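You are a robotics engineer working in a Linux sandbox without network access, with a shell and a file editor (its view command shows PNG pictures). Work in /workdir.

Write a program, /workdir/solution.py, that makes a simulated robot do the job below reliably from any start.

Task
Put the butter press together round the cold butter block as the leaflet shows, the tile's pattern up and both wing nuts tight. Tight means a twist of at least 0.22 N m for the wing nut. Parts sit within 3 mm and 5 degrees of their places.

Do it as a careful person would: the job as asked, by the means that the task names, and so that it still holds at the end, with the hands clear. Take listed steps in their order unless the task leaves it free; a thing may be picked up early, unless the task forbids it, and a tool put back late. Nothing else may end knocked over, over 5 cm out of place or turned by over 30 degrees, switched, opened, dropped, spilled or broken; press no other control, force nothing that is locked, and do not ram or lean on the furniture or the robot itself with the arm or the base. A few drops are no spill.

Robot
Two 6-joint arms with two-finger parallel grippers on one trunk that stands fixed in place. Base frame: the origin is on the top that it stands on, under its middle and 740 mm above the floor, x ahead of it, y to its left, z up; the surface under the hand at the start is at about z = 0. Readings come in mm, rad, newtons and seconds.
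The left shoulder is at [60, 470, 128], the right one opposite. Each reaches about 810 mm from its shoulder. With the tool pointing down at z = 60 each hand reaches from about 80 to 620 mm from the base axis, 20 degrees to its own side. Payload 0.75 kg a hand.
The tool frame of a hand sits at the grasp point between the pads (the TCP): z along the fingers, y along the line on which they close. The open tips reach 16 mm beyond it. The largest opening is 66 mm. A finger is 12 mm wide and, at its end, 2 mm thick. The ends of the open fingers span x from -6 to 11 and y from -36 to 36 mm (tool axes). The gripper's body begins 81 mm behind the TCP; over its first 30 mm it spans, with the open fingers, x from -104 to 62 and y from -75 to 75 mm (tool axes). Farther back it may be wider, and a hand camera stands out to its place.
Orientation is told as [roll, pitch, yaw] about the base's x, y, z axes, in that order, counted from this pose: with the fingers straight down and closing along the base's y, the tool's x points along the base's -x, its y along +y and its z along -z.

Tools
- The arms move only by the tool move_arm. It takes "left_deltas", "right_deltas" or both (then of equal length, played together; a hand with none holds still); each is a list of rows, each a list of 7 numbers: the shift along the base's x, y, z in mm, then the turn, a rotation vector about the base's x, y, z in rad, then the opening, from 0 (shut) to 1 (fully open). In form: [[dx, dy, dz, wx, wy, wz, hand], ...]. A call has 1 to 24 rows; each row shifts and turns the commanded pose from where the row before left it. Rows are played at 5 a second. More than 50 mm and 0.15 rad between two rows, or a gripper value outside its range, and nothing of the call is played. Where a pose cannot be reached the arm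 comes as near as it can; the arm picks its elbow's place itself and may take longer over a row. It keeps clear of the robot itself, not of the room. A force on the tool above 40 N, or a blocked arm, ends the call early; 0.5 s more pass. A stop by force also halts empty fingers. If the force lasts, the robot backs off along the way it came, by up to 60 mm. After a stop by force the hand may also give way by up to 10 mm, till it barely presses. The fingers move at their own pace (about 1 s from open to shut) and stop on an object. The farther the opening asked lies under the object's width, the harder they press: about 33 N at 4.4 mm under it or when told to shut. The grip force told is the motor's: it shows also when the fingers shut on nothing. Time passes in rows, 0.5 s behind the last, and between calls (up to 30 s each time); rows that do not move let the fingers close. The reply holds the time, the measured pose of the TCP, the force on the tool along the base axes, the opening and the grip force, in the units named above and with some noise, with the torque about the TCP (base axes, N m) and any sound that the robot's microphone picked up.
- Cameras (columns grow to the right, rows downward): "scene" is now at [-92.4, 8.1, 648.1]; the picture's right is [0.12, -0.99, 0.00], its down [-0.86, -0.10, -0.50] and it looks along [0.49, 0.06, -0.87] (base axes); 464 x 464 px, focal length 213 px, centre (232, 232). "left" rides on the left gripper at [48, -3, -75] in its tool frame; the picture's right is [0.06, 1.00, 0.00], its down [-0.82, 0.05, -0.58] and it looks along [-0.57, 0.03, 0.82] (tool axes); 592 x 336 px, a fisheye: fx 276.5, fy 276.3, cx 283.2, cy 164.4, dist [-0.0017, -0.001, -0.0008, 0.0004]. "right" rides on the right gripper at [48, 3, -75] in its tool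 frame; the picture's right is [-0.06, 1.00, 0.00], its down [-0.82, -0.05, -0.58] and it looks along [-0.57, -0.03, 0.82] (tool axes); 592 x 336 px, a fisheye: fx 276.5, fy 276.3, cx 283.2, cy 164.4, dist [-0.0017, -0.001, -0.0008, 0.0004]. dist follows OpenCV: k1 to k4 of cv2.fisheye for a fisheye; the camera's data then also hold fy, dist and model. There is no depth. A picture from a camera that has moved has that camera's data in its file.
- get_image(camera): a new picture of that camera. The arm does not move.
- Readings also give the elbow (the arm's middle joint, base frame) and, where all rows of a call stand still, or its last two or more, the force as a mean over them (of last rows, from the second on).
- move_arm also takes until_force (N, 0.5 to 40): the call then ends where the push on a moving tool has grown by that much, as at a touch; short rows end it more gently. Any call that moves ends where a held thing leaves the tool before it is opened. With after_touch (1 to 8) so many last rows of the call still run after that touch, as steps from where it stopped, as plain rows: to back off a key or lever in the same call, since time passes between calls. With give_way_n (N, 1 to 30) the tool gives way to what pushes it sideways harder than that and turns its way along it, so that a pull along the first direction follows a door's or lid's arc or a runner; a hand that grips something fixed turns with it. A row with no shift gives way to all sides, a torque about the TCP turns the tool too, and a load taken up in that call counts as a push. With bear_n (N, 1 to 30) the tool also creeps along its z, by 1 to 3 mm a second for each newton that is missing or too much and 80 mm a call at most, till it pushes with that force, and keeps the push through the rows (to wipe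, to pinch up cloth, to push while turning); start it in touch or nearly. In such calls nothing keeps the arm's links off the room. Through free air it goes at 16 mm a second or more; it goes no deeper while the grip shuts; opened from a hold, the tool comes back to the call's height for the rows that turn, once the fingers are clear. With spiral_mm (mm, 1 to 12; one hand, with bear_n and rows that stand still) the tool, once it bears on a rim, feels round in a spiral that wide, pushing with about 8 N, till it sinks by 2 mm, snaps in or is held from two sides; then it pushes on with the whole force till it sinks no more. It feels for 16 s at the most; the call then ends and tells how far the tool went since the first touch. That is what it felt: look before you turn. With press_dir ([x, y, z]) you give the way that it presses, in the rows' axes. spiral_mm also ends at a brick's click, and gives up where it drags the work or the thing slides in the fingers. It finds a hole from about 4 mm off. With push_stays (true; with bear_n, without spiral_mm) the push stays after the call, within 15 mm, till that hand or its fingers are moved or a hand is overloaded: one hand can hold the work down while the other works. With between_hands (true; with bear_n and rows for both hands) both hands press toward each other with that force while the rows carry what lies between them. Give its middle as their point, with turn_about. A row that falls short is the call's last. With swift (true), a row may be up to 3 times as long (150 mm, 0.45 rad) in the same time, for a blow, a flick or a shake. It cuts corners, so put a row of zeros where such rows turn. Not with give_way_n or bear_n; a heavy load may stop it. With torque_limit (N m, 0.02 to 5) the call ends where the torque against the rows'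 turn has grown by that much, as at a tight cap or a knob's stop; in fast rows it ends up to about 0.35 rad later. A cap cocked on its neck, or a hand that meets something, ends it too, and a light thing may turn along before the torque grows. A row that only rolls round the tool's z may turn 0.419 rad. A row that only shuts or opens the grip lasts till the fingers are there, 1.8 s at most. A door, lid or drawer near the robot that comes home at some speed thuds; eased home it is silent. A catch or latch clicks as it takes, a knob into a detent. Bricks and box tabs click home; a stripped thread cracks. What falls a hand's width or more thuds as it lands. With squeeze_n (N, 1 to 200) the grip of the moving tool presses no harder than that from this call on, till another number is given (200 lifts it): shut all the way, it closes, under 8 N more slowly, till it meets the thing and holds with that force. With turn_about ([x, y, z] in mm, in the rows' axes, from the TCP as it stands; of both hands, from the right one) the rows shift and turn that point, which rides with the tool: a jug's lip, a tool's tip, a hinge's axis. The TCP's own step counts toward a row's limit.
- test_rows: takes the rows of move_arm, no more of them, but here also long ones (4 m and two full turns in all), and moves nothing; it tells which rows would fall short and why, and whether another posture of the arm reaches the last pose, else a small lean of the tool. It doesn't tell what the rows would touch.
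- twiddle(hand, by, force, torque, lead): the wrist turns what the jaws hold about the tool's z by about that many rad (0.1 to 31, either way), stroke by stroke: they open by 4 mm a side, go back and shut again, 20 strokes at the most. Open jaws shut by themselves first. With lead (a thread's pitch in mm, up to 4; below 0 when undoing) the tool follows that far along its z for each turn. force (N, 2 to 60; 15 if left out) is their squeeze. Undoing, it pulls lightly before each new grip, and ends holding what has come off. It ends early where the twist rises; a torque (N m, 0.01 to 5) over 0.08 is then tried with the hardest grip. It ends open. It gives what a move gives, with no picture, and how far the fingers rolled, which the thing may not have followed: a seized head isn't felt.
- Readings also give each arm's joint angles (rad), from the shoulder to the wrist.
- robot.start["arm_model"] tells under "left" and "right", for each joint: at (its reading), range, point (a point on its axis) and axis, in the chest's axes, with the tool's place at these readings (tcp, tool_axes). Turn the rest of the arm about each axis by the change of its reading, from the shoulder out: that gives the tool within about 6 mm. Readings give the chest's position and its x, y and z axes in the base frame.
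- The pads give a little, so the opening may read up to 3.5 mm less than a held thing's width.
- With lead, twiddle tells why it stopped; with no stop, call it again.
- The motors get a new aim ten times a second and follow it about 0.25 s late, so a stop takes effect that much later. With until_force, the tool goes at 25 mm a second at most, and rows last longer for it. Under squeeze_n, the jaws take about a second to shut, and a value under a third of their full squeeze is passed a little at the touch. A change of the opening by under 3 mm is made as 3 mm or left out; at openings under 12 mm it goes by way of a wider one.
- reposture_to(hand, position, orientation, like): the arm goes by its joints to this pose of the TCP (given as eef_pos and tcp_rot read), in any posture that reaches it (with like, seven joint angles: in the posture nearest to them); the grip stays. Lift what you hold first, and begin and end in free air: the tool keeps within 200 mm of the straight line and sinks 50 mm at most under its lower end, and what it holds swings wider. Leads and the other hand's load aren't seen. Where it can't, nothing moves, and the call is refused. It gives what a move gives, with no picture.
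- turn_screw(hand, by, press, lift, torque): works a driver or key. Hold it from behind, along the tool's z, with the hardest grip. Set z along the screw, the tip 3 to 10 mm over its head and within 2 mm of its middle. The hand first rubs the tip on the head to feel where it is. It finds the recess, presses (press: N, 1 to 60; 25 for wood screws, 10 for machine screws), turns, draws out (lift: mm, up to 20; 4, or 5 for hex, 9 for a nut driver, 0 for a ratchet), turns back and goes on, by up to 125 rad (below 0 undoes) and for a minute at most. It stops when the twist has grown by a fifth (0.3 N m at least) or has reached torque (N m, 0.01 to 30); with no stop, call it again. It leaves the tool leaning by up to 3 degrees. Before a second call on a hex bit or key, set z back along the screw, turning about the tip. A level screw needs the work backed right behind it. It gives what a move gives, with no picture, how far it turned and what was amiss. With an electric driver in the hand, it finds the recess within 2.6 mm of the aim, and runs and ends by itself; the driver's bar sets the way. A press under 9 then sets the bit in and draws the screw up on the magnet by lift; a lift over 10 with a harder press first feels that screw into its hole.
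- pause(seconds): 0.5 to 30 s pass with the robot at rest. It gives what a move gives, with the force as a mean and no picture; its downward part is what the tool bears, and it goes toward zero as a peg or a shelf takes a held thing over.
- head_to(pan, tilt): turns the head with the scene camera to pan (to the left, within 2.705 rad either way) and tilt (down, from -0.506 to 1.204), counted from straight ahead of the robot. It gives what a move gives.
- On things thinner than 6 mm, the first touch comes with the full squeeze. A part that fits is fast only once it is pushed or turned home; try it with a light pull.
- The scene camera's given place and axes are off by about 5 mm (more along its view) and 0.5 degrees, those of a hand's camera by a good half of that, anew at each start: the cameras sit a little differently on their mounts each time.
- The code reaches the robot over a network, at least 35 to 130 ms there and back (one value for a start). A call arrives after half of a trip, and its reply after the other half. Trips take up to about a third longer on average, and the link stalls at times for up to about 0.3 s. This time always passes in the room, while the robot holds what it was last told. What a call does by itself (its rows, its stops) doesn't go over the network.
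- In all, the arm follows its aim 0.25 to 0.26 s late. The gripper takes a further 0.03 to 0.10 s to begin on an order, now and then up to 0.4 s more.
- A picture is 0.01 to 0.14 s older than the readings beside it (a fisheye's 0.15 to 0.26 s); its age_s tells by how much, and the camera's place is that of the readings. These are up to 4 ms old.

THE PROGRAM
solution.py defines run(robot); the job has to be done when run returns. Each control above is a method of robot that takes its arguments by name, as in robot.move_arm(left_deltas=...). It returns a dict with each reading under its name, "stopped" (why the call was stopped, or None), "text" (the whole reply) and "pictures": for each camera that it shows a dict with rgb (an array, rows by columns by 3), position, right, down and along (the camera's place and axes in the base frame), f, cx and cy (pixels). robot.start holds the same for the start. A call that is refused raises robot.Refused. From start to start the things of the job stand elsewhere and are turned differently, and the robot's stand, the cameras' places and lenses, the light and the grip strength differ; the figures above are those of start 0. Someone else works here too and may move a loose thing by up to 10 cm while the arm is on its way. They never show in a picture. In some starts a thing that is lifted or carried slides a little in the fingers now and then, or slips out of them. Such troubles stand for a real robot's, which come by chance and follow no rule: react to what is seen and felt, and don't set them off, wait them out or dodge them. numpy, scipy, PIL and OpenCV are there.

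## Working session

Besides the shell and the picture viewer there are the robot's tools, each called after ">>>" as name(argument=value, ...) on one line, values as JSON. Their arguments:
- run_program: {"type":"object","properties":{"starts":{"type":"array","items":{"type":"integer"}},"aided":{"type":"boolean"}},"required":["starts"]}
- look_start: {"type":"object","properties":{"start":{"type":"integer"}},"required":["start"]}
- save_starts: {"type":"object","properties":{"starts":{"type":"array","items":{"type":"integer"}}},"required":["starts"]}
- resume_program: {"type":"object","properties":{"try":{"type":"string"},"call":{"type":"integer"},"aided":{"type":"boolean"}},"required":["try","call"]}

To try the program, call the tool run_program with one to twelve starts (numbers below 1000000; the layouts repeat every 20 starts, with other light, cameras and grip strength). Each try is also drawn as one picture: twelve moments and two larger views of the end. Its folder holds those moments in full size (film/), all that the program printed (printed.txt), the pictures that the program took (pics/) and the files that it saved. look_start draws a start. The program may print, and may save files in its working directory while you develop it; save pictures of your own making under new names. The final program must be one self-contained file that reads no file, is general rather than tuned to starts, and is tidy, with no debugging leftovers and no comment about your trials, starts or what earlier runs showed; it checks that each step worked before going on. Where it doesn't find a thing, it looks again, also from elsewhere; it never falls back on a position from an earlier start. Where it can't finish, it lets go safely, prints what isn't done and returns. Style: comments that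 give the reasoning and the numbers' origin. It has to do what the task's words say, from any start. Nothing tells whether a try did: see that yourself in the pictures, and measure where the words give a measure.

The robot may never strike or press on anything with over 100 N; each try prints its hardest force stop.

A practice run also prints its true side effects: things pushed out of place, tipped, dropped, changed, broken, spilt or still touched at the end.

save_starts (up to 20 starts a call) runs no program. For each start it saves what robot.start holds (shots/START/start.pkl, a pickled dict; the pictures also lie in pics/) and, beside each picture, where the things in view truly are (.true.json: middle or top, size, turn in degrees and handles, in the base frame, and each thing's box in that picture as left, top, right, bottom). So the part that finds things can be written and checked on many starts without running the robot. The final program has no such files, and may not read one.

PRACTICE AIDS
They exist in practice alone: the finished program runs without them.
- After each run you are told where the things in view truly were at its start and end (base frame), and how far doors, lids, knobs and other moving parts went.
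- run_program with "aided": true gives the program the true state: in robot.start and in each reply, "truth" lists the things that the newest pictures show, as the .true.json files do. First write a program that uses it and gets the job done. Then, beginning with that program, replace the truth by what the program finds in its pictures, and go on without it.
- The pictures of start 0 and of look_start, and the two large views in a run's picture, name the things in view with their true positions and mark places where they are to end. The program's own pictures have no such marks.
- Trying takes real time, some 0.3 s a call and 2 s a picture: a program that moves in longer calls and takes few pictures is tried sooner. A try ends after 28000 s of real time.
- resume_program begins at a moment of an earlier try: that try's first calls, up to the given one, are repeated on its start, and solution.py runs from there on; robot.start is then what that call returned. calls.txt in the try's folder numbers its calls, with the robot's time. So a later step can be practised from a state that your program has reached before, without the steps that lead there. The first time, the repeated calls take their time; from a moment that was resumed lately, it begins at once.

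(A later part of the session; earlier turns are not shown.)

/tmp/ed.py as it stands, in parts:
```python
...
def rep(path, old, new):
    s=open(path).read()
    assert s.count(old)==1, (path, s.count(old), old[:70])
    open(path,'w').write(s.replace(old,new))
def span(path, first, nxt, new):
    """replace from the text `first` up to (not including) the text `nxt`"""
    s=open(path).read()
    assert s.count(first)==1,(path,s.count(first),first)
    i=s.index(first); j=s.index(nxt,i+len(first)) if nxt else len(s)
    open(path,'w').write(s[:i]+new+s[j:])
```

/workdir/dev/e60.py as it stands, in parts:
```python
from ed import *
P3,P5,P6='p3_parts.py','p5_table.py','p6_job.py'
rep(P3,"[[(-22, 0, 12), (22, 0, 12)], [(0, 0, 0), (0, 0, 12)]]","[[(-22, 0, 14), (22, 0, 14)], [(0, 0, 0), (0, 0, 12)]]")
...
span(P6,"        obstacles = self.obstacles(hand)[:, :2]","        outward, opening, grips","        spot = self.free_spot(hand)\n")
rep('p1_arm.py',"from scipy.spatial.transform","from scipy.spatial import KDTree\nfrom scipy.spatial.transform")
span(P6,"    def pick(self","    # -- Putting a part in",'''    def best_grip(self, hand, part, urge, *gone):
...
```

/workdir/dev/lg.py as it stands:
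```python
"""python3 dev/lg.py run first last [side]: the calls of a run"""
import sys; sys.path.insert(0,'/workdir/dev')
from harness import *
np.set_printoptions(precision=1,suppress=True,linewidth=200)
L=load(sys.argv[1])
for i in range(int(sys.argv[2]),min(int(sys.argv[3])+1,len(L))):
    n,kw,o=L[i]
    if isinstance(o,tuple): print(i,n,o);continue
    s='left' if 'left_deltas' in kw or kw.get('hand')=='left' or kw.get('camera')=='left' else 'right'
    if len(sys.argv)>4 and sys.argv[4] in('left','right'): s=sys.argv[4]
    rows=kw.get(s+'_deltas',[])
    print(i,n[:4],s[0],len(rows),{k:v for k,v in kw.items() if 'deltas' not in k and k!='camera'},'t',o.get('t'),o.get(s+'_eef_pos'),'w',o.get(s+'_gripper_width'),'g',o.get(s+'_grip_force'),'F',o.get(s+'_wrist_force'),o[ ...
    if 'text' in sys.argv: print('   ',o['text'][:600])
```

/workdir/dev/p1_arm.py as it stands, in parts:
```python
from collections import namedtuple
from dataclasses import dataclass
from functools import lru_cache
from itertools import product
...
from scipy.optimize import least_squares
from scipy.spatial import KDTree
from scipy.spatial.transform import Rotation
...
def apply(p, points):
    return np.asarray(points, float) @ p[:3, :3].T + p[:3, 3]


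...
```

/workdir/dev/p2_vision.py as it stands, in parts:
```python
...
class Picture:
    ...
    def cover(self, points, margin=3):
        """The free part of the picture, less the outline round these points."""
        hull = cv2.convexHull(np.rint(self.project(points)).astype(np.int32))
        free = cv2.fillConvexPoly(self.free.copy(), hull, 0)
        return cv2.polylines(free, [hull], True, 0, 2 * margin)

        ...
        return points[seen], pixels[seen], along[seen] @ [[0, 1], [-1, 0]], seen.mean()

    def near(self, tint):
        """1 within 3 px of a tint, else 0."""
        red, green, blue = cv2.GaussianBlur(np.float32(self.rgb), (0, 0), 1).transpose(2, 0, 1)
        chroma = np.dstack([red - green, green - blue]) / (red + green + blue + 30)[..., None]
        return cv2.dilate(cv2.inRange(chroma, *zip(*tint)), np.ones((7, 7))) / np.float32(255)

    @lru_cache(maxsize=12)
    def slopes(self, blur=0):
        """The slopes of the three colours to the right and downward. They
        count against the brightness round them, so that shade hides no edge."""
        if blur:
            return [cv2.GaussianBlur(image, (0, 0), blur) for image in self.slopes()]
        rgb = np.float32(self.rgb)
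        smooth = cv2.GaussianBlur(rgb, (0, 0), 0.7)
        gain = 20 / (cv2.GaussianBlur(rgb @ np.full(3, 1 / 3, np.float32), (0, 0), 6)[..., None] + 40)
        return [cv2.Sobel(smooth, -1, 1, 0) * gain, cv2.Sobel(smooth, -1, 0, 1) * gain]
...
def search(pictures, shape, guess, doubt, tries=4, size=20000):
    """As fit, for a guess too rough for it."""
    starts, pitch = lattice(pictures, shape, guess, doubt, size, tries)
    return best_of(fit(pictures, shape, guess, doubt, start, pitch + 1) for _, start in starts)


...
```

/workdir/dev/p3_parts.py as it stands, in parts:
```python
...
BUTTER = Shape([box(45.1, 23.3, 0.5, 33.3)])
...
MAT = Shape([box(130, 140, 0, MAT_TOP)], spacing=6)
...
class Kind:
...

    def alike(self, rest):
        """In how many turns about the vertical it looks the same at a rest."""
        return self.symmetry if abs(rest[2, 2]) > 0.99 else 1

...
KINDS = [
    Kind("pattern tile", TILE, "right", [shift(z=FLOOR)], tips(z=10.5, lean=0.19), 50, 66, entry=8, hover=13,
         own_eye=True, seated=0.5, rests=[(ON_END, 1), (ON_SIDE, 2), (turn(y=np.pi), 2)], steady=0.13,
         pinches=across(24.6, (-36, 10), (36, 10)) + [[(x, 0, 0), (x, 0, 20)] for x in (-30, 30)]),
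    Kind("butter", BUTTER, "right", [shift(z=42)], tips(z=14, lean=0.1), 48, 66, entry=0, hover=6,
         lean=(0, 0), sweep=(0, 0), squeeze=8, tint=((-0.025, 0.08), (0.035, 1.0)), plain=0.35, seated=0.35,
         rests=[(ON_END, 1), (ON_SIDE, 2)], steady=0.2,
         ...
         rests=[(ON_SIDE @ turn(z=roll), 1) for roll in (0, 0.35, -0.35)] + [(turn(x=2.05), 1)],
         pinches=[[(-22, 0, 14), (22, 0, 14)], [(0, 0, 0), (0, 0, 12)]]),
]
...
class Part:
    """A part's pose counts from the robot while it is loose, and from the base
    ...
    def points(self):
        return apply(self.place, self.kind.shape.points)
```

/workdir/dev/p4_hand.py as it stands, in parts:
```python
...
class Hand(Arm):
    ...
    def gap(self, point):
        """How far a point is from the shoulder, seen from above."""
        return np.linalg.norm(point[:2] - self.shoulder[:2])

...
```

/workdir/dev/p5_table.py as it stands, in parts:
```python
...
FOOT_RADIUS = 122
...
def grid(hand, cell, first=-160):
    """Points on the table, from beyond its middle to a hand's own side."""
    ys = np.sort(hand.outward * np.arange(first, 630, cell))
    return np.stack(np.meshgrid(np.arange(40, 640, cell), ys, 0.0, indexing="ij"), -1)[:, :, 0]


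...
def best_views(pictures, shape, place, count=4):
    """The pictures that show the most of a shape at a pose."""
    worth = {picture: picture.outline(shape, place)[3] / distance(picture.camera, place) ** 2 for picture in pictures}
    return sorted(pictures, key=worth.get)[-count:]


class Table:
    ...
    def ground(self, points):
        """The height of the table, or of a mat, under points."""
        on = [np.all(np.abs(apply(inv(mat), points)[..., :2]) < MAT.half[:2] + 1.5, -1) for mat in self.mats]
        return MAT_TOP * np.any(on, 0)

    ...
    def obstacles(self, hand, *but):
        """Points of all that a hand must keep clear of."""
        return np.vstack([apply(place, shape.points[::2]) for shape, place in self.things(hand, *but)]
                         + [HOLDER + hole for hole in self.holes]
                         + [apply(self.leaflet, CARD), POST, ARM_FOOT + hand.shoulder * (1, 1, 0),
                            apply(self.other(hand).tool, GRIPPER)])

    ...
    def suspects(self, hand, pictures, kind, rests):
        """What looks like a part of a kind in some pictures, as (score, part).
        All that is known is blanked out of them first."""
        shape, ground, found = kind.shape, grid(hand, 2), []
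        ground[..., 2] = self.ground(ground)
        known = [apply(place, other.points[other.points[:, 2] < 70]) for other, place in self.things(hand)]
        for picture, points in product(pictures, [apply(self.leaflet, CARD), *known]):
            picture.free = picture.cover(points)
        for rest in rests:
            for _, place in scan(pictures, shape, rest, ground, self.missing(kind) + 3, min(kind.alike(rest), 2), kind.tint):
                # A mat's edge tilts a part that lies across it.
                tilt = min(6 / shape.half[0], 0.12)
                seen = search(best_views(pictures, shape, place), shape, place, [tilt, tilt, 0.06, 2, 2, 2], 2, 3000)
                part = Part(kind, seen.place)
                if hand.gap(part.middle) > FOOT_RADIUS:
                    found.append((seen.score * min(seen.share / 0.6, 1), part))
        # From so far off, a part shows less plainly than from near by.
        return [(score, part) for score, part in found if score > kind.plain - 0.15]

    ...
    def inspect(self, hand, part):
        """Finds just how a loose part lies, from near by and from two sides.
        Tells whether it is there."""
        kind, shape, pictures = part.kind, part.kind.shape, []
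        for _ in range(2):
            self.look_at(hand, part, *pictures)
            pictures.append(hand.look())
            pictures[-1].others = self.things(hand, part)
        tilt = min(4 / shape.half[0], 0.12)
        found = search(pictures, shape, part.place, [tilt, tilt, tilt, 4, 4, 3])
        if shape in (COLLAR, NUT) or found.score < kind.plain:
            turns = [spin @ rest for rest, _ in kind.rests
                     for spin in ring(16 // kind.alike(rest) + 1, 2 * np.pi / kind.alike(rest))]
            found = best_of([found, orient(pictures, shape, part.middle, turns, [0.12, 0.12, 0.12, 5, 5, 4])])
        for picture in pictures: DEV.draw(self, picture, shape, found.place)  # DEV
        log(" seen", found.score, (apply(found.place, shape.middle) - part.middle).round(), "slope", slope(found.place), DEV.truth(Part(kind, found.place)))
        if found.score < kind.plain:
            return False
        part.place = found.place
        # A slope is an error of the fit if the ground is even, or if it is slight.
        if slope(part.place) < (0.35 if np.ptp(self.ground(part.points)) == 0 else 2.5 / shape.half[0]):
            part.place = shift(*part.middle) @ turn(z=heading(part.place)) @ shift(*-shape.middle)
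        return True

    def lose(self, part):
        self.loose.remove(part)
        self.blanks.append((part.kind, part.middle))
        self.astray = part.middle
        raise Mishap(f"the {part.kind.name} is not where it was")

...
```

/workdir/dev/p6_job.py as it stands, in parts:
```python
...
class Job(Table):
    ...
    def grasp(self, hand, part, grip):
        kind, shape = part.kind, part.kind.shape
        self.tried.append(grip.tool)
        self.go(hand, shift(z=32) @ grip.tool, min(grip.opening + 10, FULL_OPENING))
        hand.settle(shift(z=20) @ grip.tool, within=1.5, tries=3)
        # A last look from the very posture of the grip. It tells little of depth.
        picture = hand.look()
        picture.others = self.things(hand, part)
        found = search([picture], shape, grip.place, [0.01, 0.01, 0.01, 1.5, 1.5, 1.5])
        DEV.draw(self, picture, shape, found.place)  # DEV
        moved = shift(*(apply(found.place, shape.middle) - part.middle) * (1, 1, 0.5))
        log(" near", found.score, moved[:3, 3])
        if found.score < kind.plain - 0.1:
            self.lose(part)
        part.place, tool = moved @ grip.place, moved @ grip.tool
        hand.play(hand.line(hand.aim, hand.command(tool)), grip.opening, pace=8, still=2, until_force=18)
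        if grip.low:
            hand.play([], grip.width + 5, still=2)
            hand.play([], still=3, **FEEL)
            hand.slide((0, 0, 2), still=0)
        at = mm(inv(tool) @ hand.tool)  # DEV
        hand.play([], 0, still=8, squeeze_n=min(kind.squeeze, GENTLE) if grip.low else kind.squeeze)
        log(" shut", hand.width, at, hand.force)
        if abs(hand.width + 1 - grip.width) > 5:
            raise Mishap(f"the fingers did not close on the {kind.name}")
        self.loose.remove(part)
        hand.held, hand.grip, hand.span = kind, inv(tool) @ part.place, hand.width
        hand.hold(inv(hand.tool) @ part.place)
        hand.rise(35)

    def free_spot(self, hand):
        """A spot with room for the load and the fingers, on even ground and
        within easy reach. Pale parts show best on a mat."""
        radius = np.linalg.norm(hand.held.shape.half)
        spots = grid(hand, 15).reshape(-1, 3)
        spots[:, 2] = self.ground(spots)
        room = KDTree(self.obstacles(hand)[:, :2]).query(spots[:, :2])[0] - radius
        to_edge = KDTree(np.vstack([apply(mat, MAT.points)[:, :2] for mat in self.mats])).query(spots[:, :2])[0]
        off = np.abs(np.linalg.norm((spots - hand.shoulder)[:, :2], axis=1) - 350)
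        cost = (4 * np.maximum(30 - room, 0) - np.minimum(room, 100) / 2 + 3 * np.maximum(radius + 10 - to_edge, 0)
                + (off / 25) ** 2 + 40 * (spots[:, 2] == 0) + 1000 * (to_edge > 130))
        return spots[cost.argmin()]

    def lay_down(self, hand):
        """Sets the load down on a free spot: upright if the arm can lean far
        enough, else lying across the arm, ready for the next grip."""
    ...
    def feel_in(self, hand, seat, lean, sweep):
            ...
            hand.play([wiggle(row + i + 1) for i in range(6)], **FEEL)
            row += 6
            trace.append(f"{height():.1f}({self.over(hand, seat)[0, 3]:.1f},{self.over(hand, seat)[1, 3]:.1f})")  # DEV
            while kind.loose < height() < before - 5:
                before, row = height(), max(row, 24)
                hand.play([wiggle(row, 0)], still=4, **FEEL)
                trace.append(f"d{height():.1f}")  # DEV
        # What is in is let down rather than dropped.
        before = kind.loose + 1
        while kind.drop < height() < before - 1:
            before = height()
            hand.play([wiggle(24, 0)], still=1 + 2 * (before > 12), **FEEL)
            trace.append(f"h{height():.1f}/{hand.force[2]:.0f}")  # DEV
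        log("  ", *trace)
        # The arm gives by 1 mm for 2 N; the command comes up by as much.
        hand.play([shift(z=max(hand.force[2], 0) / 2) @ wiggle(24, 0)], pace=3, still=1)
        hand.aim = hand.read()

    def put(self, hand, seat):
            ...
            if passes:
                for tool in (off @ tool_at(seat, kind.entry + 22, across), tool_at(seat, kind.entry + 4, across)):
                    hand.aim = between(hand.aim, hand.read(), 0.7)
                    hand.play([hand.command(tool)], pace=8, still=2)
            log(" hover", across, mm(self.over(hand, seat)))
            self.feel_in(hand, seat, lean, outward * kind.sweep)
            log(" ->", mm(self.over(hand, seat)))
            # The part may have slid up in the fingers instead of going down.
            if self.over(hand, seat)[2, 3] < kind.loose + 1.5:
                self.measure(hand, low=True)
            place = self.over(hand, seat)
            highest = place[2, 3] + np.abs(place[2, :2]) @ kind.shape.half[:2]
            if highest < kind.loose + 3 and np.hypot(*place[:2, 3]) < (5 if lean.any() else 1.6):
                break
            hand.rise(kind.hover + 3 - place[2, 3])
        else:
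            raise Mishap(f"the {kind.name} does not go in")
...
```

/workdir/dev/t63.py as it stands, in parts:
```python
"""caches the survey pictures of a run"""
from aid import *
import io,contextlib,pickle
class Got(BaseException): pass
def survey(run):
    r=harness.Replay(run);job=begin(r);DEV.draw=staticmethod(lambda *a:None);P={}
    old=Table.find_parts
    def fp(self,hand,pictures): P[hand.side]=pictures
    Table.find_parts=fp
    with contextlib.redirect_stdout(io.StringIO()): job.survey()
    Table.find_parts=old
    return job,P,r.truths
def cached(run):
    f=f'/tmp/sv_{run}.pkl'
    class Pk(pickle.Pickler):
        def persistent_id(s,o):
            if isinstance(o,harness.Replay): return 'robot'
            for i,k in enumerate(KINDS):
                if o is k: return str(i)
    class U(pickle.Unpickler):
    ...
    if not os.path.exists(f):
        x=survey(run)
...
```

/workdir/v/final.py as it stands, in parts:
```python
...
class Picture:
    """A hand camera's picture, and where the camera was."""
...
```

```bash
cd /workdir; python3 dev/lg.py 043_start116 706 714 | cut -c1-220; python3 dev/lg.py 043_start109 1109 1117 | cut -c1-220; grep -h " shut" runs/04[03]_*/out.txt | python3 -c "
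import sys,re,numpy as np
A=np.array([[float(x) for x in re.findall(r'-?\d+\.?\d*',l)] for l in sys.stdin if len(re.findall(r'-?\d+\.?\d*',l))==10])
print(len(A));d=np.linalg.norm(A[:,4:7],axis=1);print(np.percentile(d,[50,75,90,95,98,100]))
for a in A[d>3.5]: print(a)"
```

```text
706 move r 7 {} t 1470.9 [535.7, -314.6, 45.3] w 66.0 g 0.0 F [2.0, 1.0, 1.8]  
707 move r 7 {} t 1473.0 [537.1, -311.6, 37.6] w 66.0 g 0.1 F [1.2, -0.1, 2.7]  
708 move r 7 {} t 1475.1 [536.6, -310.4, 36.2] w 66.0 g 0.0 F [0.8, 0.3, 2.2]  
709 get_ r 0 {} t None None w None g None F None  
710 move r 5 {'until_force': 18} t 1477.2 [536.3, -310.2, 23.6] w 58.8 g 2.0 F [-3.1, 0.6, 10.6]  
711 move r 8 {'squeeze_n': 200} t 1480.0 [536.7, -310.5, 23.5] w 28.0 g 27.1 F [-1.4, -1.6, 10.0]  
712 move r 4 {} t 1481.7 [537.6, -308.7, 22.0] w 37.8 g 0.0 F [-0.1, -1.8, 6.7]  
713 move r 14 {} t 1485.2 [534.9, -309.0, 91.3] w 38.0 g 0.0 F [-0.6, 0.0, -4.2]  
714 move r 2 {} t 1486.3 [535.0, -308.5, 102.7] w 38.0 g 0.0 F [-0.1, 0.3, -3.1]  
1109 move r 20 {} t 2163.6 [530.8, -405.3, 53.8] w 65.9 g 0.1 F [1.5, -0.2, 2.5]  
1110 move r 7 {} t 2165.6 [529.7, -405.0, 42.5] w 65.9 g 0.1 F [1.4, -1.2, 1.6]  
1111 move r 7 {} t 2167.7 [531.4, -403.4, 33.6] w 65.9 g 0.0 F [0.2, 0.5, 1.3]  
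1112 get_ r 0 {} t None None w None g None F None  
1113 move r 5 {'until_force': 18} t 2169.7 [530.3, -402.6, 23.7] w 58.2 g 0.2 F [-2.1, -1.0, 16.1]  
1114 move r 8 {'squeeze_n': 200} t 2172.6 [531.8, -397.5, 24.1] w 18.6 g 26.9 F [-4.4, -0.7, 12.1]  
1115 move r 4 {} t 2174.2 [533.4, -401.4, 23.8] w 28.5 g 0.1 F [-0.3, -0.1, 11.1]  
1116 move r 14 {} t 2177.6 [529.8, -401.7, 90.3] w 28.5 g 0.0 F [0.3, -0.9, -3.0]  
1117 move r 2 {} t 2178.6 [529.8, -401.6, 104.4] w 28.5 g 0.1 F [-0.6, 0.4, -3.0]  
468
[1.28840987 1.78674661 2.29608016 2.71915473 3.86236456 8.21522976]
[24.8 -5.5 -1.8 -7.3 -2.3  2.5 -0.9  3.7  4.5  3.8]
[12.3  1.3  4.2 -5.1  3.   0.6 -6.7 -0.4 -1.9 10.4]
[13.3  3.8 -3.3  6.2  0.  -3.8 -2.3  2.4 -0.8  7.1]
[43.  -4.9 -4.3 -5.4 -1.7  4.9 -0.9  2.4  2.   2.6]
[52.   0.   9.6  2.6 -1.8  0.9  4.1  0.7  1.   2.9]
[ 0.   0.6 12.3 -5.5  3.3  1.2  1.7 -2.4 -9.   8.9]
[ 42.6 -13.9   0.5  -9.7  -0.4   3.7  -0.7   2.    0.8   1.4]
[18.6 -0.8 -4.8  2.4  0.3  0.4 -8.2 -4.4 -0.7 12.1]
[42.6  4.3  9.4  1.9  3.6 -0.4 -5.4 -2.3 -1.1  8.1]
[28.   8.1 16.6 -4.4  2.9 -0.9 -7.5 -1.4 -1.6 10. ]
[  0.  -16.1  -4.2  -0.5  -0.2   3.4   3.6   0.2   0.6   0.5]
[12.  -3.9  3.5 -3.5  1.4  0.9 -6.6  0.3 -2.1  9.7]
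```

```bash
cd /workdir; for s in 105 109; do echo "--- $s"; grep -B14 -A14 "long board is not in its place" runs/043_start$s/out.txt | cut -c1-190; done; grep -h "^Trouble" runs/04[03]_*/out.txt | sort | uniq -c | sort -rn
```

```text
--- 105
== long board [ 0. 34.] call 257 t 443.9
 seen 0.87 [ 1.  0. -1.] slope 0.0 T[6,-3,-0|z40 y-89 t0]
 grips 0.47 inf 0 False
 near 0.95 [-0.37  0.68  0.  ]
 shut 11.1 [ 3.7  0.6 -4.4  0.2  0.7  0.4] [ 1.8 -1.3  5.4]
 held 0.84 0.94 [ 1.7  6.  -0.4  0.6 -0.1  1.6]
 hover 0 [-54.6 -17.1   9.3   2.5   3.2  11.5]
 press [-58.6 -20.4   7.7   3.1   2.9   9.6] [ 1.3 -0.3  3.6]
   8.7(2.6,2.1) 8.6(-4.1,8.0) 7.9(-4.9,4.2) 7.8(-2.0,4.4) 7.3(0.6,0.1) 7.5(0.6,1.8) 7.1(0.6,-1.1) 4.4(0.4,1.9)
 -> [ 3.8  3.5 -6.4  0.4  1.9  4.4]
  base left 0.48 [-9.  -3.9 -1.  -0.4 -0.5 -0.1]
 sits 0.8 0.86 [-13.9 -21.5  -0.4   0.6  -0.1   5.6] T[3,-3,1|z58 y-12 t3]
  base left 0.43 [ 5.7  7.   1.  -0.4  0.2 -1.5]
 sits 0.73 0.85 [ 10.7 -33.5   2.9   1.    0.4   3.7] T[4,-3,-3|z58 y-12 t3]
Trouble: the long board is not in its place.
== long board [ 0. 34.] call 303 t 546.8
 seen 0.7 [ 1. -0.  1.] slope 0.06 T[5,-3,-2|z58 y-12 t3]
 grips 4.71 inf 0 False
 near 0.83 [ 1.65 -0.6   0.46]
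 shut 11.1 [ 1.5 -4.6 -7.3 -1.2 -0.1 -1.2] [ 0.6 -1.2  6.1]
 held 0.81 0.95 [ -3.9 -57.7   3.8  -0.7  -0.    1.2]
 hover 0 [59.9 14.4  4.5 -1.4 -2.6 12.1]
 press [60.7 16.5  5.  -2.1 -2.5  9.1] [ 1.  -0.3  3.4]
   8.5(-0.8,-1.0) 8.4(5.0,-7.5) 7.9(5.3,-3.7) 7.6(3.1,-3.6) 6.2(0.0,1.0) 3.6(-0.6,-0.9) -1.0(-0.4,0.8)
 -> [-1.1 -5.1  7.9 -0.8 -0.2 -0.9]
 held 0.77 0.5 [-0.7 -7.8  0.4  1.4  0.   0.6]
  base left 0.59 [-1.  -3.7  1.2 -0.4 -0.1  0.1]
 sits 0.78 0.52 [-2.4  3.4  6.4 -0.5 -0.1 -0.1] T[4,-3,-1|z54 y167 t0]
== end board [-56.   0.] call 342 t 620.7
--- 109
== long board [ 0. 34.] call 298 t 535.2
 seen 0.85 [ 1.  1. -1.] slope 0.0 T[1,0,-1|z40 y-92 t0]
 grips 0.4 inf 0 False
 near 0.92 [-0.14  0.16 -0.15]
 shut 11.2 [-0.1 -0.7 -2.   0.1 -0.9  0.7] [-0.8 -0.7  3.4]
 held 0.79 0.95 [ 1.3  5.3 -1.3 -0.1 -0.1  1.6]
 hover 0 [-60.4 -18.4   2.3   1.3   2.1  13.3]
 press [-64.4 -20.5   2.1   1.9   1.8  10.8] [-0.2 -1.8  3.3]
   9.0(0.5,1.6) 8.7(-5.5,7.8) 8.6(-5.1,3.0) 8.1(-1.1,4.5) 7.7(0.8,-0.1) 8.0(0.5,1.4) 7.5(0.7,-1.4) 5.0(0.9,1.1)
 -> [-2.   0.7 -7.8  0.8  1.   4.9]
  base left 0.51 [-3.9 -0.1 -0.6  0.  -0.1  0.1]
 sits 0.86 0.92 [ -0.6 -30.2   5.    0.6   0.1   5.3] T[0,1,1|z58 y-20 t3]
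  base left 0.55 [-3.1 -1.1  0.8  0.5 -0.3 -0.3]
 sits 0.85 0.92 [ -2.7 -45.6   4.3   0.9   0.    3.3] T[1,0,-1|z58 y-20 t3]
Trouble: the long board is not in its place.
== long board [ 0. 34.] call 350 t 649.2
 seen 0.65 [1. 2. 0.] slope 0.07 T[2,2,-1|z58 y-20 t3]
 grips 2.09 inf 0 False
 near 0.81 [ 1.2  -2.07  0.36]
 shut 11.2 [-2.2  1.5 -1.6 -0.2  2.1  0.8] [-1.4  0.3  1.5]
 held 0.75 0.91 [ -2.1 -54.1  -3.2  -0.4   0.1   0.5]
 hover 0 [62.9 14.9 -4.4 -1.7 -2.7 11.4]
 press [64.8 18.  -3.6 -2.9 -2.5  8.7] [ 2.5 -2.1  5.3]
   8.4(-1.2,-2.1) 8.3(4.2,-8.4) 7.8(4.2,-5.5) 7.8(0.4,-5.7) 7.4(0.0,-0.7) 7.6(-0.0,-1.7) 6.8(-0.3,0.4) 6.4(-1.2,-1.8)
 -> [-1.4 -6.3 -9.1 -1.  -2.   6.4]
 held 0.81 0.96 [-0.4  6.2 -6.6  0.   0.1  1.3]
 hover -1.2 [57.6 15.1  0.4 -0.3 -0.7 11. ]
 press [58.6 17.1  0.2 -0.6 -0.6  6.4] [ 0.3 -0.7  1. ]
   1.0(-1.1,0.1)
     18 Trouble: the fingers did not close on the butter.
     13 Trouble: there is no grip on the end board.
     11 Trouble: the end board is not where it was.
      9 Trouble: the wing nut is not where it was.
      8 Trouble: there is no grip on the collar.
      8 Trouble: the fingers did not close on the wing nut.
      7 Trouble: the collar is not where it was.
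      6 Trouble: the long board is not where it was.
      5 Trouble: there is no grip on the peg.
      5 Trouble: the butter is not where it was.
      5 Trouble: a place is out of reach.
      4 Trouble: the peg is not where it was.
      3 Trouble: there is no grip on the pattern tile.
      3 Trouble: there is no grip on the butter.
      3 Trouble: the fingers did not close on the pattern tile.
      3 Trouble: stopped in row 8 (right hand): the held thing left the tool; the commanded pose is now the measured one.
      2 Trouble: the pattern tile is not where it was.
      2 Trouble: the long board is not in its place.
      2 Trouble: stopped in row 7 (left hand): the held thing left the tool; the commanded pose is now the measured one.
      2 Trouble: stopped in row 3 (right hand): the held thing left the tool; the commanded pose is now the measured one.
      2 Trouble: stopped in row 1 (left hand): the held thing left the tool; the commanded pose is now the measured one.
      1 Trouble: there is no grip on the wing nut.
      1 Trouble: the fingers did not close on the end board.
      1 Trouble: the collar does not go in.
      1 Trouble: the butter has slipped.
      1 Trouble: the butter does not go in.
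      1 Trouble: stopped in row 8 (left hand): the held thing left the tool; the commanded pose is now the measured one.
      1 Trouble: stopped in row 7 (right hand): the held thing left the tool; the commanded pose is now the measured one.
      1 Trouble: stopped in row 6 (right hand): the force on the tool passed its limit at 48 N (the readings are from after the stop); the commanded pose is now the measured one.
      1 Trouble: stopped in row 6 (right hand): the force on the tool passed its limit at 47 N (the readings are from after the stop); the commanded pose is now the measured one.
      1 Trouble: stopped in row 6 (right hand): the force on the tool passed its limit at 46 N (the readings are from after the stop); the commanded pose is now the measured one.
      1 Trouble: stopped in row 6 (right hand): the force on the tool passed its limit at 45 N (the readings are from after the stop); the commanded pose is now the measured one.
      1 Trouble: stopped in row 5 (right hand): the force on the tool passed its limit at 47 N (the readings are from after the stop); the commanded pose is now the measured one.
      1 Trouble: stopped in row 5 (right hand): the force on the tool passed its limit at 45 N (the readings are from after the stop); the commanded pose is now the measured one.
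      1 Trouble: stopped in row 5 (left hand): the force on the tool passed its limit at 41 N (the readings are from after the stop); the commanded pose is now the measured one.
      1 Trouble: stopped in row 4 (right hand): the held thing left the tool; the commanded pose is now the measured one.
      1 Trouble: stopped in row 4 (right hand): the force on the tool passed its limit at 45 N (the readings are from after the stop); the commanded pose is now the measured one.
      1 Trouble: stopped in row 3 (right hand): the force on the tool passed its limit at 40 N (the readings are from after the stop); the commanded pose is now the measured one.
      1 Trouble: stopped in row 24 (right hand): the held thing left the tool; the commanded pose is now the measured one.
      1 Trouble: stopped in row 2 (right hand): the force on the tool changed by as much as was asked; the commanded pose now lies on the row's line, as far along as the tool got.
      1 Trouble: stopped in row 2 (left hand): the force on the tool passed its limit at 49 N (the readings are from after the stop); the commanded pose is now the measured one.
      1 Trouble: stopped in row 12 (right hand): the held thing left the tool; the commanded pose is now the measured one.
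      1 Trouble: stopped in row 1 (left hand): the force on the tool passed its limit at 40 N (the readings are from after the stop); the commanded pose is now the measured one.
      1 Trouble: a peg is nowhere to be seen.
```

```bash
cd /workdir; rm -rf dev_old7; mkdir dev_old7; cp dev/p?_*.py dev_old7/; cd dev; cat ed.py; cat > e61.py <<'EOF'
from ed import *
rep('p1_arm.py','from collections import namedtuple\n','from collections import namedtuple\nfrom copy import copy\n')
rep('p1_arm.py','from scipy.spatial import KDTree','from scipy.spatial import ConvexHull, KDTree')
rep('p2_vision.py','''    @lru_cache(maxsize=12)
    def slopes''','''    def yellowed(self):
        """A copy in greys that tell how yellow each pixel is. Butter has 20 to
        60 levels less blue than red and green; a halo in glare has up to 8."""
        red, green, blue = cv2.GaussianBlur(np.float32(self.rgb), (0, 0), 0.7).transpose(2, 0, 1)
        yellow = cv2.morphologyEx((red + green) / 2 - blue - 1.8 * np.abs(red - green), cv2.MORPH_OPEN, np.ones((3, 3)))
        picture = copy(self)
        picture.rgb = np.dstack([20 + 200 * np.clip((yellow - 1) / 50, 0, 1) ** 0.7] * 3)
        return picture

    @lru_cache(maxsize=12)
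    def slopes''')
rep('p3_parts.py','squeeze=8, tint=((-0.025, 0.08), (0.035, 1.0)), plain=0.35, seated=0.35,','squeeze=8, plain=0.35,')
rep('p3_parts.py','[[(-22, 0, 14), (22, 0, 14)],','[[(-22, 0, 13), (22, 0, 13)],')
rep('p3_parts.py','''    def alike(self, rest):''','''    def shown(self, pictures):
        """Pictures as they show this kind best. Glare washes the butter's top
        out to the white of the table, but a trace of yellow stays."""
        return [picture.yellowed() for picture in pictures] if self.shape is BUTTER else pictures

    def alike(self, rest):''')
rep('p3_parts.py','''        return apply(self.place, self.kind.shape.points)
''','''        return apply(self.place, self.kind.shape.points)

    def has_colour(self, shown):
        """A plain block's edges fit many things, so some of the butter must be
        clearly yellow; in glare that is only its shaded side."""
        inside = np.concatenate([picture.rgb[picture.free > picture.cover(self.points, 1), 0] for picture in shown])
        return self.kind.shape is not BUTTER or np.sum(inside > 120) > 0.04 * len(inside)
''')
rep('p5_table.py','''            picture.free = picture.cover(points)
        for rest in rests:''','''            picture.free = picture.cover(points)
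        pictures = kind.shown(pictures)
        for rest in rests:''')
rep('p5_table.py','''                seen = search(best_views(pictures, shape, place), shape, place, [tilt, tilt, 0.06, 2, 2, 2], 2, 3000)
                part = Part(kind, seen.place)
                if hand.gap(part.middle) > FOOT_RADIUS:''','''                views = best_views(pictures, shape, place)
                seen = search(views, shape, place, [tilt, tilt, 0.06, 2, 2, 2], 2, 3000)
                part = Part(kind, seen.place)
                if hand.gap(part.middle) > FOOT_RADIUS and part.has_colour(views):''')
rep('p5_table.py','''        tilt = min(4 / shape.half[0], 0.12)
''','''        pictures, tilt = kind.shown(pictures), min(4 / shape.half[0], 0.12)
''')
rep('p5_table.py','''        if found.score < kind.plain:
            return False
''','''        if found.score < kind.plain or not Part(kind, found.place).has_colour(pictures):
            return False
''')
rep('p6_job.py','''        found = search([picture], shape, grip.place, [0.01, 0.01, 0.01, 1.5, 1.5, 1.5])''',
'''        found = search(kind.shown([picture]), shape, grip.place, [0.01, 0.01, 0.01, 1.5, 1.5, 1.5])''')
rep('p6_job.py','''        if abs(hand.width + 1 - grip.width) > 5:
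''','''        if hand.width < 4:
            self.lose(part)
        if abs(hand.width + 1 - grip.width) > 5:
''')
span('p6_job.py','''        """A spot with room for the load''','''        return spots[cost.argmin()]
''','''        """A spot with room for the load and the fingers, on even ground and
        within easy reach. Pale parts show best on a mat, and only what lies
        between the mats is sure to be table."""
        radius, rims = np.linalg.norm(hand.held.shape.half), np.vstack([apply(mat, MAT.points)[:, :2] for mat in self.mats])
        spots, sides = grid(hand, 15).reshape(-1, 3), ConvexHull(rims).equations
        spots = spots[np.all(spots[:, :2] @ sides[:, :2].T + sides[:, 2] < -radius / 2, 1)]
        spots[:, 2] = self.ground(spots)
        room = KDTree(self.obstacles(hand)[:, :2]).query(spots[:, :2])[0] - radius
        to_edge = KDTree(rims).query(spots[:, :2])[0]
        off = np.abs(np.linalg.norm((spots - hand.shoulder)[:, :2], axis=1) - 350)
        cost = (4 * np.maximum(30 - room, 0) - np.minimum(room, 100) / 2 + 3 * np.maximum(radius + 10 - to_edge, 0)
                + (off / 25) ** 2 + 40 * (spots[:, 2] == 0))
        return spots[cost.argmin()]
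''')
rep('p6_job.py','''        before = kind.loose + 1
        while kind.drop''','''        before = max(before, kind.loose + 1)
        while kind.drop''')
rep('p6_job.py','''        row = 0
        trace''','''        row, before = 0, 0
        trace''')
rep('p6_job.py','[2, 3] < kind.loose + 1.5:','[2, 3] < kind.loose + 3:')
EOF
python3 e61.py; grep -n "def free_spot" -A18 p6_job.py
```

```text
import sys
def rep(path, old, new):
    s=open(path).read()
    assert s.count(old)==1, (path, s.count(old), old[:70])
    open(path,'w').write(s.replace(old,new))
def span(path, first, nxt, new):
    """replace from the text `first` up to (not including) the text `nxt`"""
    s=open(path).read()
    assert s.count(first)==1,(path,s.count(first),first)
    i=s.index(first); j=s.index(nxt,i+len(first)) if nxt else len(s)
    open(path,'w').write(s[:i]+new+s[j:])
185:    def free_spot(self, hand):
186-        """A spot with room for the load and the fingers, on even ground and
187-        within easy reach. Pale parts show best on a mat, and only what lies
188-        between the mats is sure to be table."""
189-        radius, rims = np.linalg.norm(hand.held.shape.half), np.vstack([apply(mat, MAT.points)[:, :2] for mat in self.mats])
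190-        spots, sides = grid(hand, 15).reshape(-1, 3), ConvexHull(rims).equations
191-        spots = spots[np.all(spots[:, :2] @ sides[:, :2].T + sides[:, 2] < -radius / 2, 1)]
192-        spots[:, 2] = self.ground(spots)
193-        room = KDTree(self.obstacles(hand)[:, :2]).query(spots[:, :2])[0] - radius
194-        to_edge = KDTree(rims).query(spots[:, :2])[0]
195-        off = np.abs(np.linalg.norm((spots - hand.shoulder)[:, :2], axis=1) - 350)
196-        cost = (4 * np.maximum(30 - room, 0) - np.minimum(room, 100) / 2 + 3 * np.maximum(radius + 10 - to_edge, 0)
197-                + (off / 25) ** 2 + 40 * (spots[:, 2] == 0))
198-        return spots[cost.argmin()]
199-        return spots[cost.argmin()]
200-
201-    def lay_down(self, hand):
202-        """Sets the load down on a free spot: upright if the arm can lean far
203-        enough, else lying across the arm, ready for the next grip."""
```

```bash
cd /workdir/dev; python3 - <<'EOF'
from ed import *
rep('p6_job.py','''        return spots[cost.argmin()]
        return spots[cost.argmin()]
''','''        return spots[cost.argmin()]
''')
rep('p6_job.py','''        radius, rims = np.linalg.norm(hand.held.shape.half), np.vstack([apply(mat, MAT.points)[:, :2] for mat in self.mats])
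''','''        radius = np.linalg.norm(hand.held.shape.half)
        rims = np.vstack([apply(mat, MAT.points)[:, :2] for mat in self.mats])
''')
rep('p3_parts.py','''        inside = np.concatenate([picture.rgb[picture.free > picture.cover(self.points, 1), 0] for picture in shown])
        return self.kind.shape is not BUTTER or np.sum(inside > 120) > 0.04 * len(inside)
''','''        if self.kind.shape is not BUTTER:
            return True
        inside = np.concatenate([picture.rgb[picture.free > picture.cover(self.points, 1), 0] for picture in shown])
        return np.sum(inside > 120) > 0.04 * len(inside)
''')
EOF
cat > t73.py <<'EOF'
from t63 import *
import glob
kind=KINDS[1]
for f in sorted(glob.glob('/tmp/sv_*.pkl'))[int(sys.argv[1])::2]:
    run=f[8:-4]
    job,P,tr=cached(run);t=[t for t in tr if 'block' in t['name']][0]
    job.loose=[]
    for k in (5,0):
        job.loose.append(max(job.suspects(job.right,P['right'],KINDS[k],[np.eye(4)]),key=lambda p:p[0])[1])
    S=job.suspects(job.right,P['right'],kind,[np.eye(4)])
    print(run[9:],*[f"{s:.2f}@{np.linalg.norm(p.middle-t['centre']):.0f}" for s,p in sorted(S,key=lambda p:-p[0])],end=' | ')
EOF
(python3 t73.py 0 > /tmp/a0.txt &  python3 t73.py 1 > /tmp/a1.txt; wait); cat /tmp/a0.txt /tmp/a1.txt; cat bench.py; cat aid.py | head -80
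```

```text
61 0.66@4 0.48@57 0.42@17 0.39@20 | 64 0.61@8 0.47@8 0.37@20 0.36@25 | 66 0.65@8 0.51@27 0.40@43 0.37@14 | 68 0.59@6 0.34@20 0.32@16 0.26@34 | 70 0.72@3 0.51@12 0.47@16 0.43@37 | 62 0.59@1 0.42@53 0.41@15 0.32@15 | 72 0.61@7 0.39@36 | 74 0.59@2 0.48@25 0.45@20 0.40@50 | 78 0.56@4 0.43@21 0.43@11 0.25@31 | 80 0.66@2 0.45@20 0.45@33 0.38@11 | 82 0.65@4 0.43@15 0.39@20 0.34@41 | 101 0.69@4 0.49@24 0.39@23 0.34@43 | 105 0.69@4 0.51@20 0.49@22 0.48@45 | 108 0.63@5 0.41@18 0.34@20 0.32@32 | 110 0.71@2 0.46@15 0.44@15 0.26@33 | 116 0.76@3 0.53@2 0.48@20 0.28@33 | 118 0.62@3 0.39@13 0.30@30 0.28@50 | 63 0.59@7 0.50@27 0.47@16 0.39@12 | 65 0.76@6 0.53@8 0.43@16 0.39@30 | 67 0.71@5 0.38@17 0.36@17 0.28@28 | 69 0.66@2 0.48@22 0.46@14 0.36@42 | 71 0.69@2 0.35@21 0.33@32 | 65 0.71@6 0.68@5 0.50@7 0.37@47 | 73 0.62@1 0.38@10 0.31@16 0.21@41 | 75 0.74@3 0.50@13 0.36@17 0.28@31 | 79 0.70@2 0.46@17 0.43@13 0.30@53 | 81 0.68@4 0.46@15 0.39@25 0.32@50 | 83 0.66@7 0.47@16 0.46@26 0.44@53 | 103 0.42@7 0.32@5 0.28@26 | 107 0.57@4 0.40@11 0.38@17 0.32@29 | 109 0.64@2 0.36@27 0.27@53 0.23@31 | 114 0.70@1 0.48@17 0.44@19 0.30@29 | 117 0.62@5 0.42@21 0.42@18 0.39@38 | 119 0.64@2 0.37@20 0.32@52 0.23@29 | import sys; sys.path.insert(0,'/workdir/dev')
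from aid import *
import p6_job
def main(robot):
    job=begin(robot)
    try: job.assemble();end='done'
    except Mishap as m: end=f'GAVE UP {m} {job.left_to_do()}'
    job.withdraw();report(job);print(end)
def run(robot): harness.go(robot,main)
from p6_job import *
import harness,sys,os
NAMES={'pattern tile':'pattern tile','butter':'cold butter block','long board':'long side board','end board':'short end board','peg':'red peg','plunger bar':'plunger bar','collar':'spacer collar','wing nut':'wing nut'}
class T: robot=None;seen={};job=None
def draw(job,picture,shape,place):
    picture.drawn=getattr(picture,'drawn',[])+[picture.outline(shape,place)[1]]
    im=cv2.resize(picture.rgb.astype(np.uint8),None,fx=2,fy=2,interpolation=cv2.INTER_CUBIC)
    for k,u in enumerate(picture.drawn):
        for a in u: cv2.circle(im,tuple(((a+.5)*2-.5).round().astype(int)),1,[(0,0,255),(255,0,255),(0,255,255)][k%3],-1)
    cv2.imwrite(f'm_{picture.n:04d}.jpg',im[::-1,::-1,::-1],[cv2.IMWRITE_JPEG_QUALITY,80])
def truth(part):
    """the nearest true thing of that kind, as last told"""
    tr=T.robot.truths
    if part is None: return [(t['centre'],t['yaw']) for t in tr if 'base' in t['name']][:1] or ''
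    ts=[t for t in tr if t['name']==NAMES[part.kind.name]]
    if not ts: return ''
    t=min(ts,key=lambda t:np.linalg.norm(t['centre']-part.middle));d=part.middle-t['centre']
    return f"T[{d[0]:.0f},{d[1]:.0f},{d[2]:.0f}|z{t['centre'][2]:.0f} y{t['yaw']:.0f} t{t.get('tilt',0):.0f}]"
_snap=Hand.snap
def snap(self):
    p=_snap(self);p.n=self.robot.n;return p
Hand.snap=snap
DEV.draw=staticmethod(draw);DEV.truth=staticmethod(truth);DEV.save=staticmethod(lambda name,job:harness.save(name,job.robot,job,KINDS))
def begin(robot):
    T.robot=robot;T.job=Job(robot);return T.job
def resume(run,name,robot):
    T.robot=robot;job=T.job=harness.restore(run,name,robot,KINDS);job.right.readings.update(robot.start);return job
def report(job):
    """true poses of the placed parts, counted from the true base"""
    tr=T.robot.truths;b=[t for t in tr if 'base' in t['name']]
    if not b: return
    B=shift(*b[0]['centre'][:2])@turn(z=np.radians(b[0]['yaw']))
    print('TRUE',*[f"{t['name'].split()[-1][:4]}({c[0]:.0f},{c[1]:.0f},{c[2]:.0f},t{t.get('tilt',0):.0f})" for t in tr if t['name'] in NAMES.values() for c in [apply(inv(B),t['centre'])] if abs(c[0])<125 and abs(c[1])<68])
def butter():
    tr=T.robot.truths;b=[t for t in tr if 'press base' in t['name']];u=[t for t in tr if 'block' in t['name']]
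    if not b or not u: return ''
    y=np.radians((b[0]['yaw']+90)%180-90);return 'T'+str(apply(inv(shift(*b[0]['centre'][:2])@turn(z=y)),u[0]['centre'])[:2].round(1))
DEV.butter=staticmethod(butter)
```

```bash
cd /workdir; cp dev/bench.py solution.py
cd dev; python3 mock.py 040_start73 survey 2>&1 | tail -5
```

```text
    self.persist(self.fit_part, kind, seat)
    ~~~~~~~~~~~~^^^^^^^^^^^^^^^^^^^^^^^^^^^
  File "/workdir/dev/p6_job.py", line 619, in persist
    raise Mishap("too many attempts have failed")
p1_arm.Mishap: too many attempts have failed
```

```bash
cd /workdir/dev; cat mock.py; python3 mock.py 040_start73 survey 2>&1 | grep -v "^  \|^ " | head -40
```

```text
"""dry run: an ideal arm and a vision that always agrees with the guess. python3 mock.py run checkpoint [quiet]"""
from aid import *
import p4_hand,p5_table,p6_job,p2_vision
class Mock:
    class Refused(Exception): pass
    def __init__(s,run):
        s.start=harness.unpack(next(iter(harness.load(run)))[2]);s.n=0;s.truths=[];s.contact={'left':0,'right':0};s.t=0;s.worst=0
    def attach(s,job): s.job=job;s.pose={h.side:h.read() for h in job.hands};s.width={h.side:h.width for h in job.hands};s.tq=0
    def reply(s):
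        o={'stopped':None,'text':'','t':s.t}
        for side,p in s.pose.items():
            o[side+'_eef_pos']=list(p[:3,3]);o[side+'_tcp_rot']=list(Rotation.from_matrix((p@inv(pointing_down()))[:3,:3]).as_euler('xyz'))
            o[side+'_gripper_width']=s.width[side];o[side+'_wrist_force']=[0,0,0];o[side+'_torque']=[0,0,s.tq]
        return o
    def move_arm(s,**kw):
        s.n+=1;stopped=None
        for h in s.job.hands:
            rows=kw.get(h.side+'_deltas',[])
            assert len(rows)<=24
            for r in rows:
                assert np.linalg.norm(r[:3])<=50 and np.linalg.norm(r[3:6])<=0.419 and 0<=r[6]<=1,r
                p=s.pose[h.side];q=pose((turn(*r[3:6])@p)[:3,:3],p[:3,3]+r[:3]-np.array([0,0,0.5*('bear_n' in kw)]))
                s.pose[h.side]=q;s.width[h.side]=max(r[6]*66,s.contact[h.side]) if r[6]==0 else r[6]*66;s.t+=.2
                if h.stretch(q)>604: print('   STRETCH',h.side,h.stretch(q))
            if rows: s.t+=.5
        if 'torque_limit' in kw and any(p.place[2,3]<118 for p in s.job.placed[-2:]): stopped='the torque grew';s.tq=1
        return dict(s.reply(),stopped=stopped)
    def get_image(s,camera):
        s.n+=1;return dict(s.reply(),pictures=s.start['pictures'])
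def agree(pictures,shape,guess,*a,**k): return Fit(guess,0.9,1,np.eye(6))
for m in (p4_hand,p5_table,p6_job): m.search=agree;m.orient=lambda *a,**k:Fit(np.eye(4),0,0,np.eye(6));m.scan=lambda *a,**k:[]
DEV.draw=DEV.save=DEV.truth=DEV.butter=staticmethod(lambda *a:None);DEV.limit=.5
_grasp,_screw,_drag,_choose=Job.grasp,Job.screw,Job.drag,Job.choose
def grasp(self,hand,part,grip): self.robot.contact[hand.side]=grip.width-1;return _grasp(self,hand,part,grip)
def screw(self,*a): self.robot.contact['right']=16;self.robot.tq=0;return _screw(self,*a)
def drag(self,hand,*a): self.robot.contact[hand.side]=56;return _drag(self,hand,*a)
Job.grasp,Job.screw,Job.drag=grasp,screw,drag
def make(run,cp):
    r=Mock(run);job=harness.restore(run,cp,r,KINDS);r.attach(job);T.robot=r
    job.tried=[];job.holes=[p.middle*(1,1,0) for p in job.loose if p.kind.shape is PEG]
    return job
if __name__=='__main__':
    job=make(sys.argv[1],sys.argv[2])
    job.survey=lambda:None;job.assemble();job.withdraw();print('done',job.robot.t,job.robot.n)
slide 2005.51 -> 5.61 0.0 [   0.    0. -300.  220.   20.    0.]
slide 5.61 -> 5.61 0.0 [   0.    0. -300.  220.   20.    0.]
== pattern tile [0. 0.] call 29 t 36.8
== butter [0. 0.] call 56 t 88.7
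Trouble: the butter is not where it was.
== butter [0. 0.] call 73 t 128.8
Trouble: a butter is nowhere to be seen.
== butter [0. 0.] call 166 t 308.0
Trouble: a butter is nowhere to be seen.
== butter [0. 0.] call 258 t 484.7
Trouble: a butter is nowhere to be seen.
== butter [0. 0.] call 350 t 671.6
Trouble: a butter is nowhere to be seen.
== butter [0. 0.] call 444 t 856.7
Trouble: a butter is nowhere to be seen.
== butter [0. 0.] call 539 t 1050.7
Trouble: a butter is nowhere to be seen.
== butter [0. 0.] call 634 t 1231.9
Trouble: a butter is nowhere to be seen.
Traceback (most recent call last):
p1_arm.Mishap: too many attempts have failed
```

```bash
cd /workdir/dev; sed -i 's/^_grasp,_screw/Part.has_colour=lambda *a:True\n_grasp,_screw/' mock.py; python3 mock.py 040_start73 survey 2>&1 | tail -2
```

```text
 gave 0.14
done 1343.7000000001285 796
```

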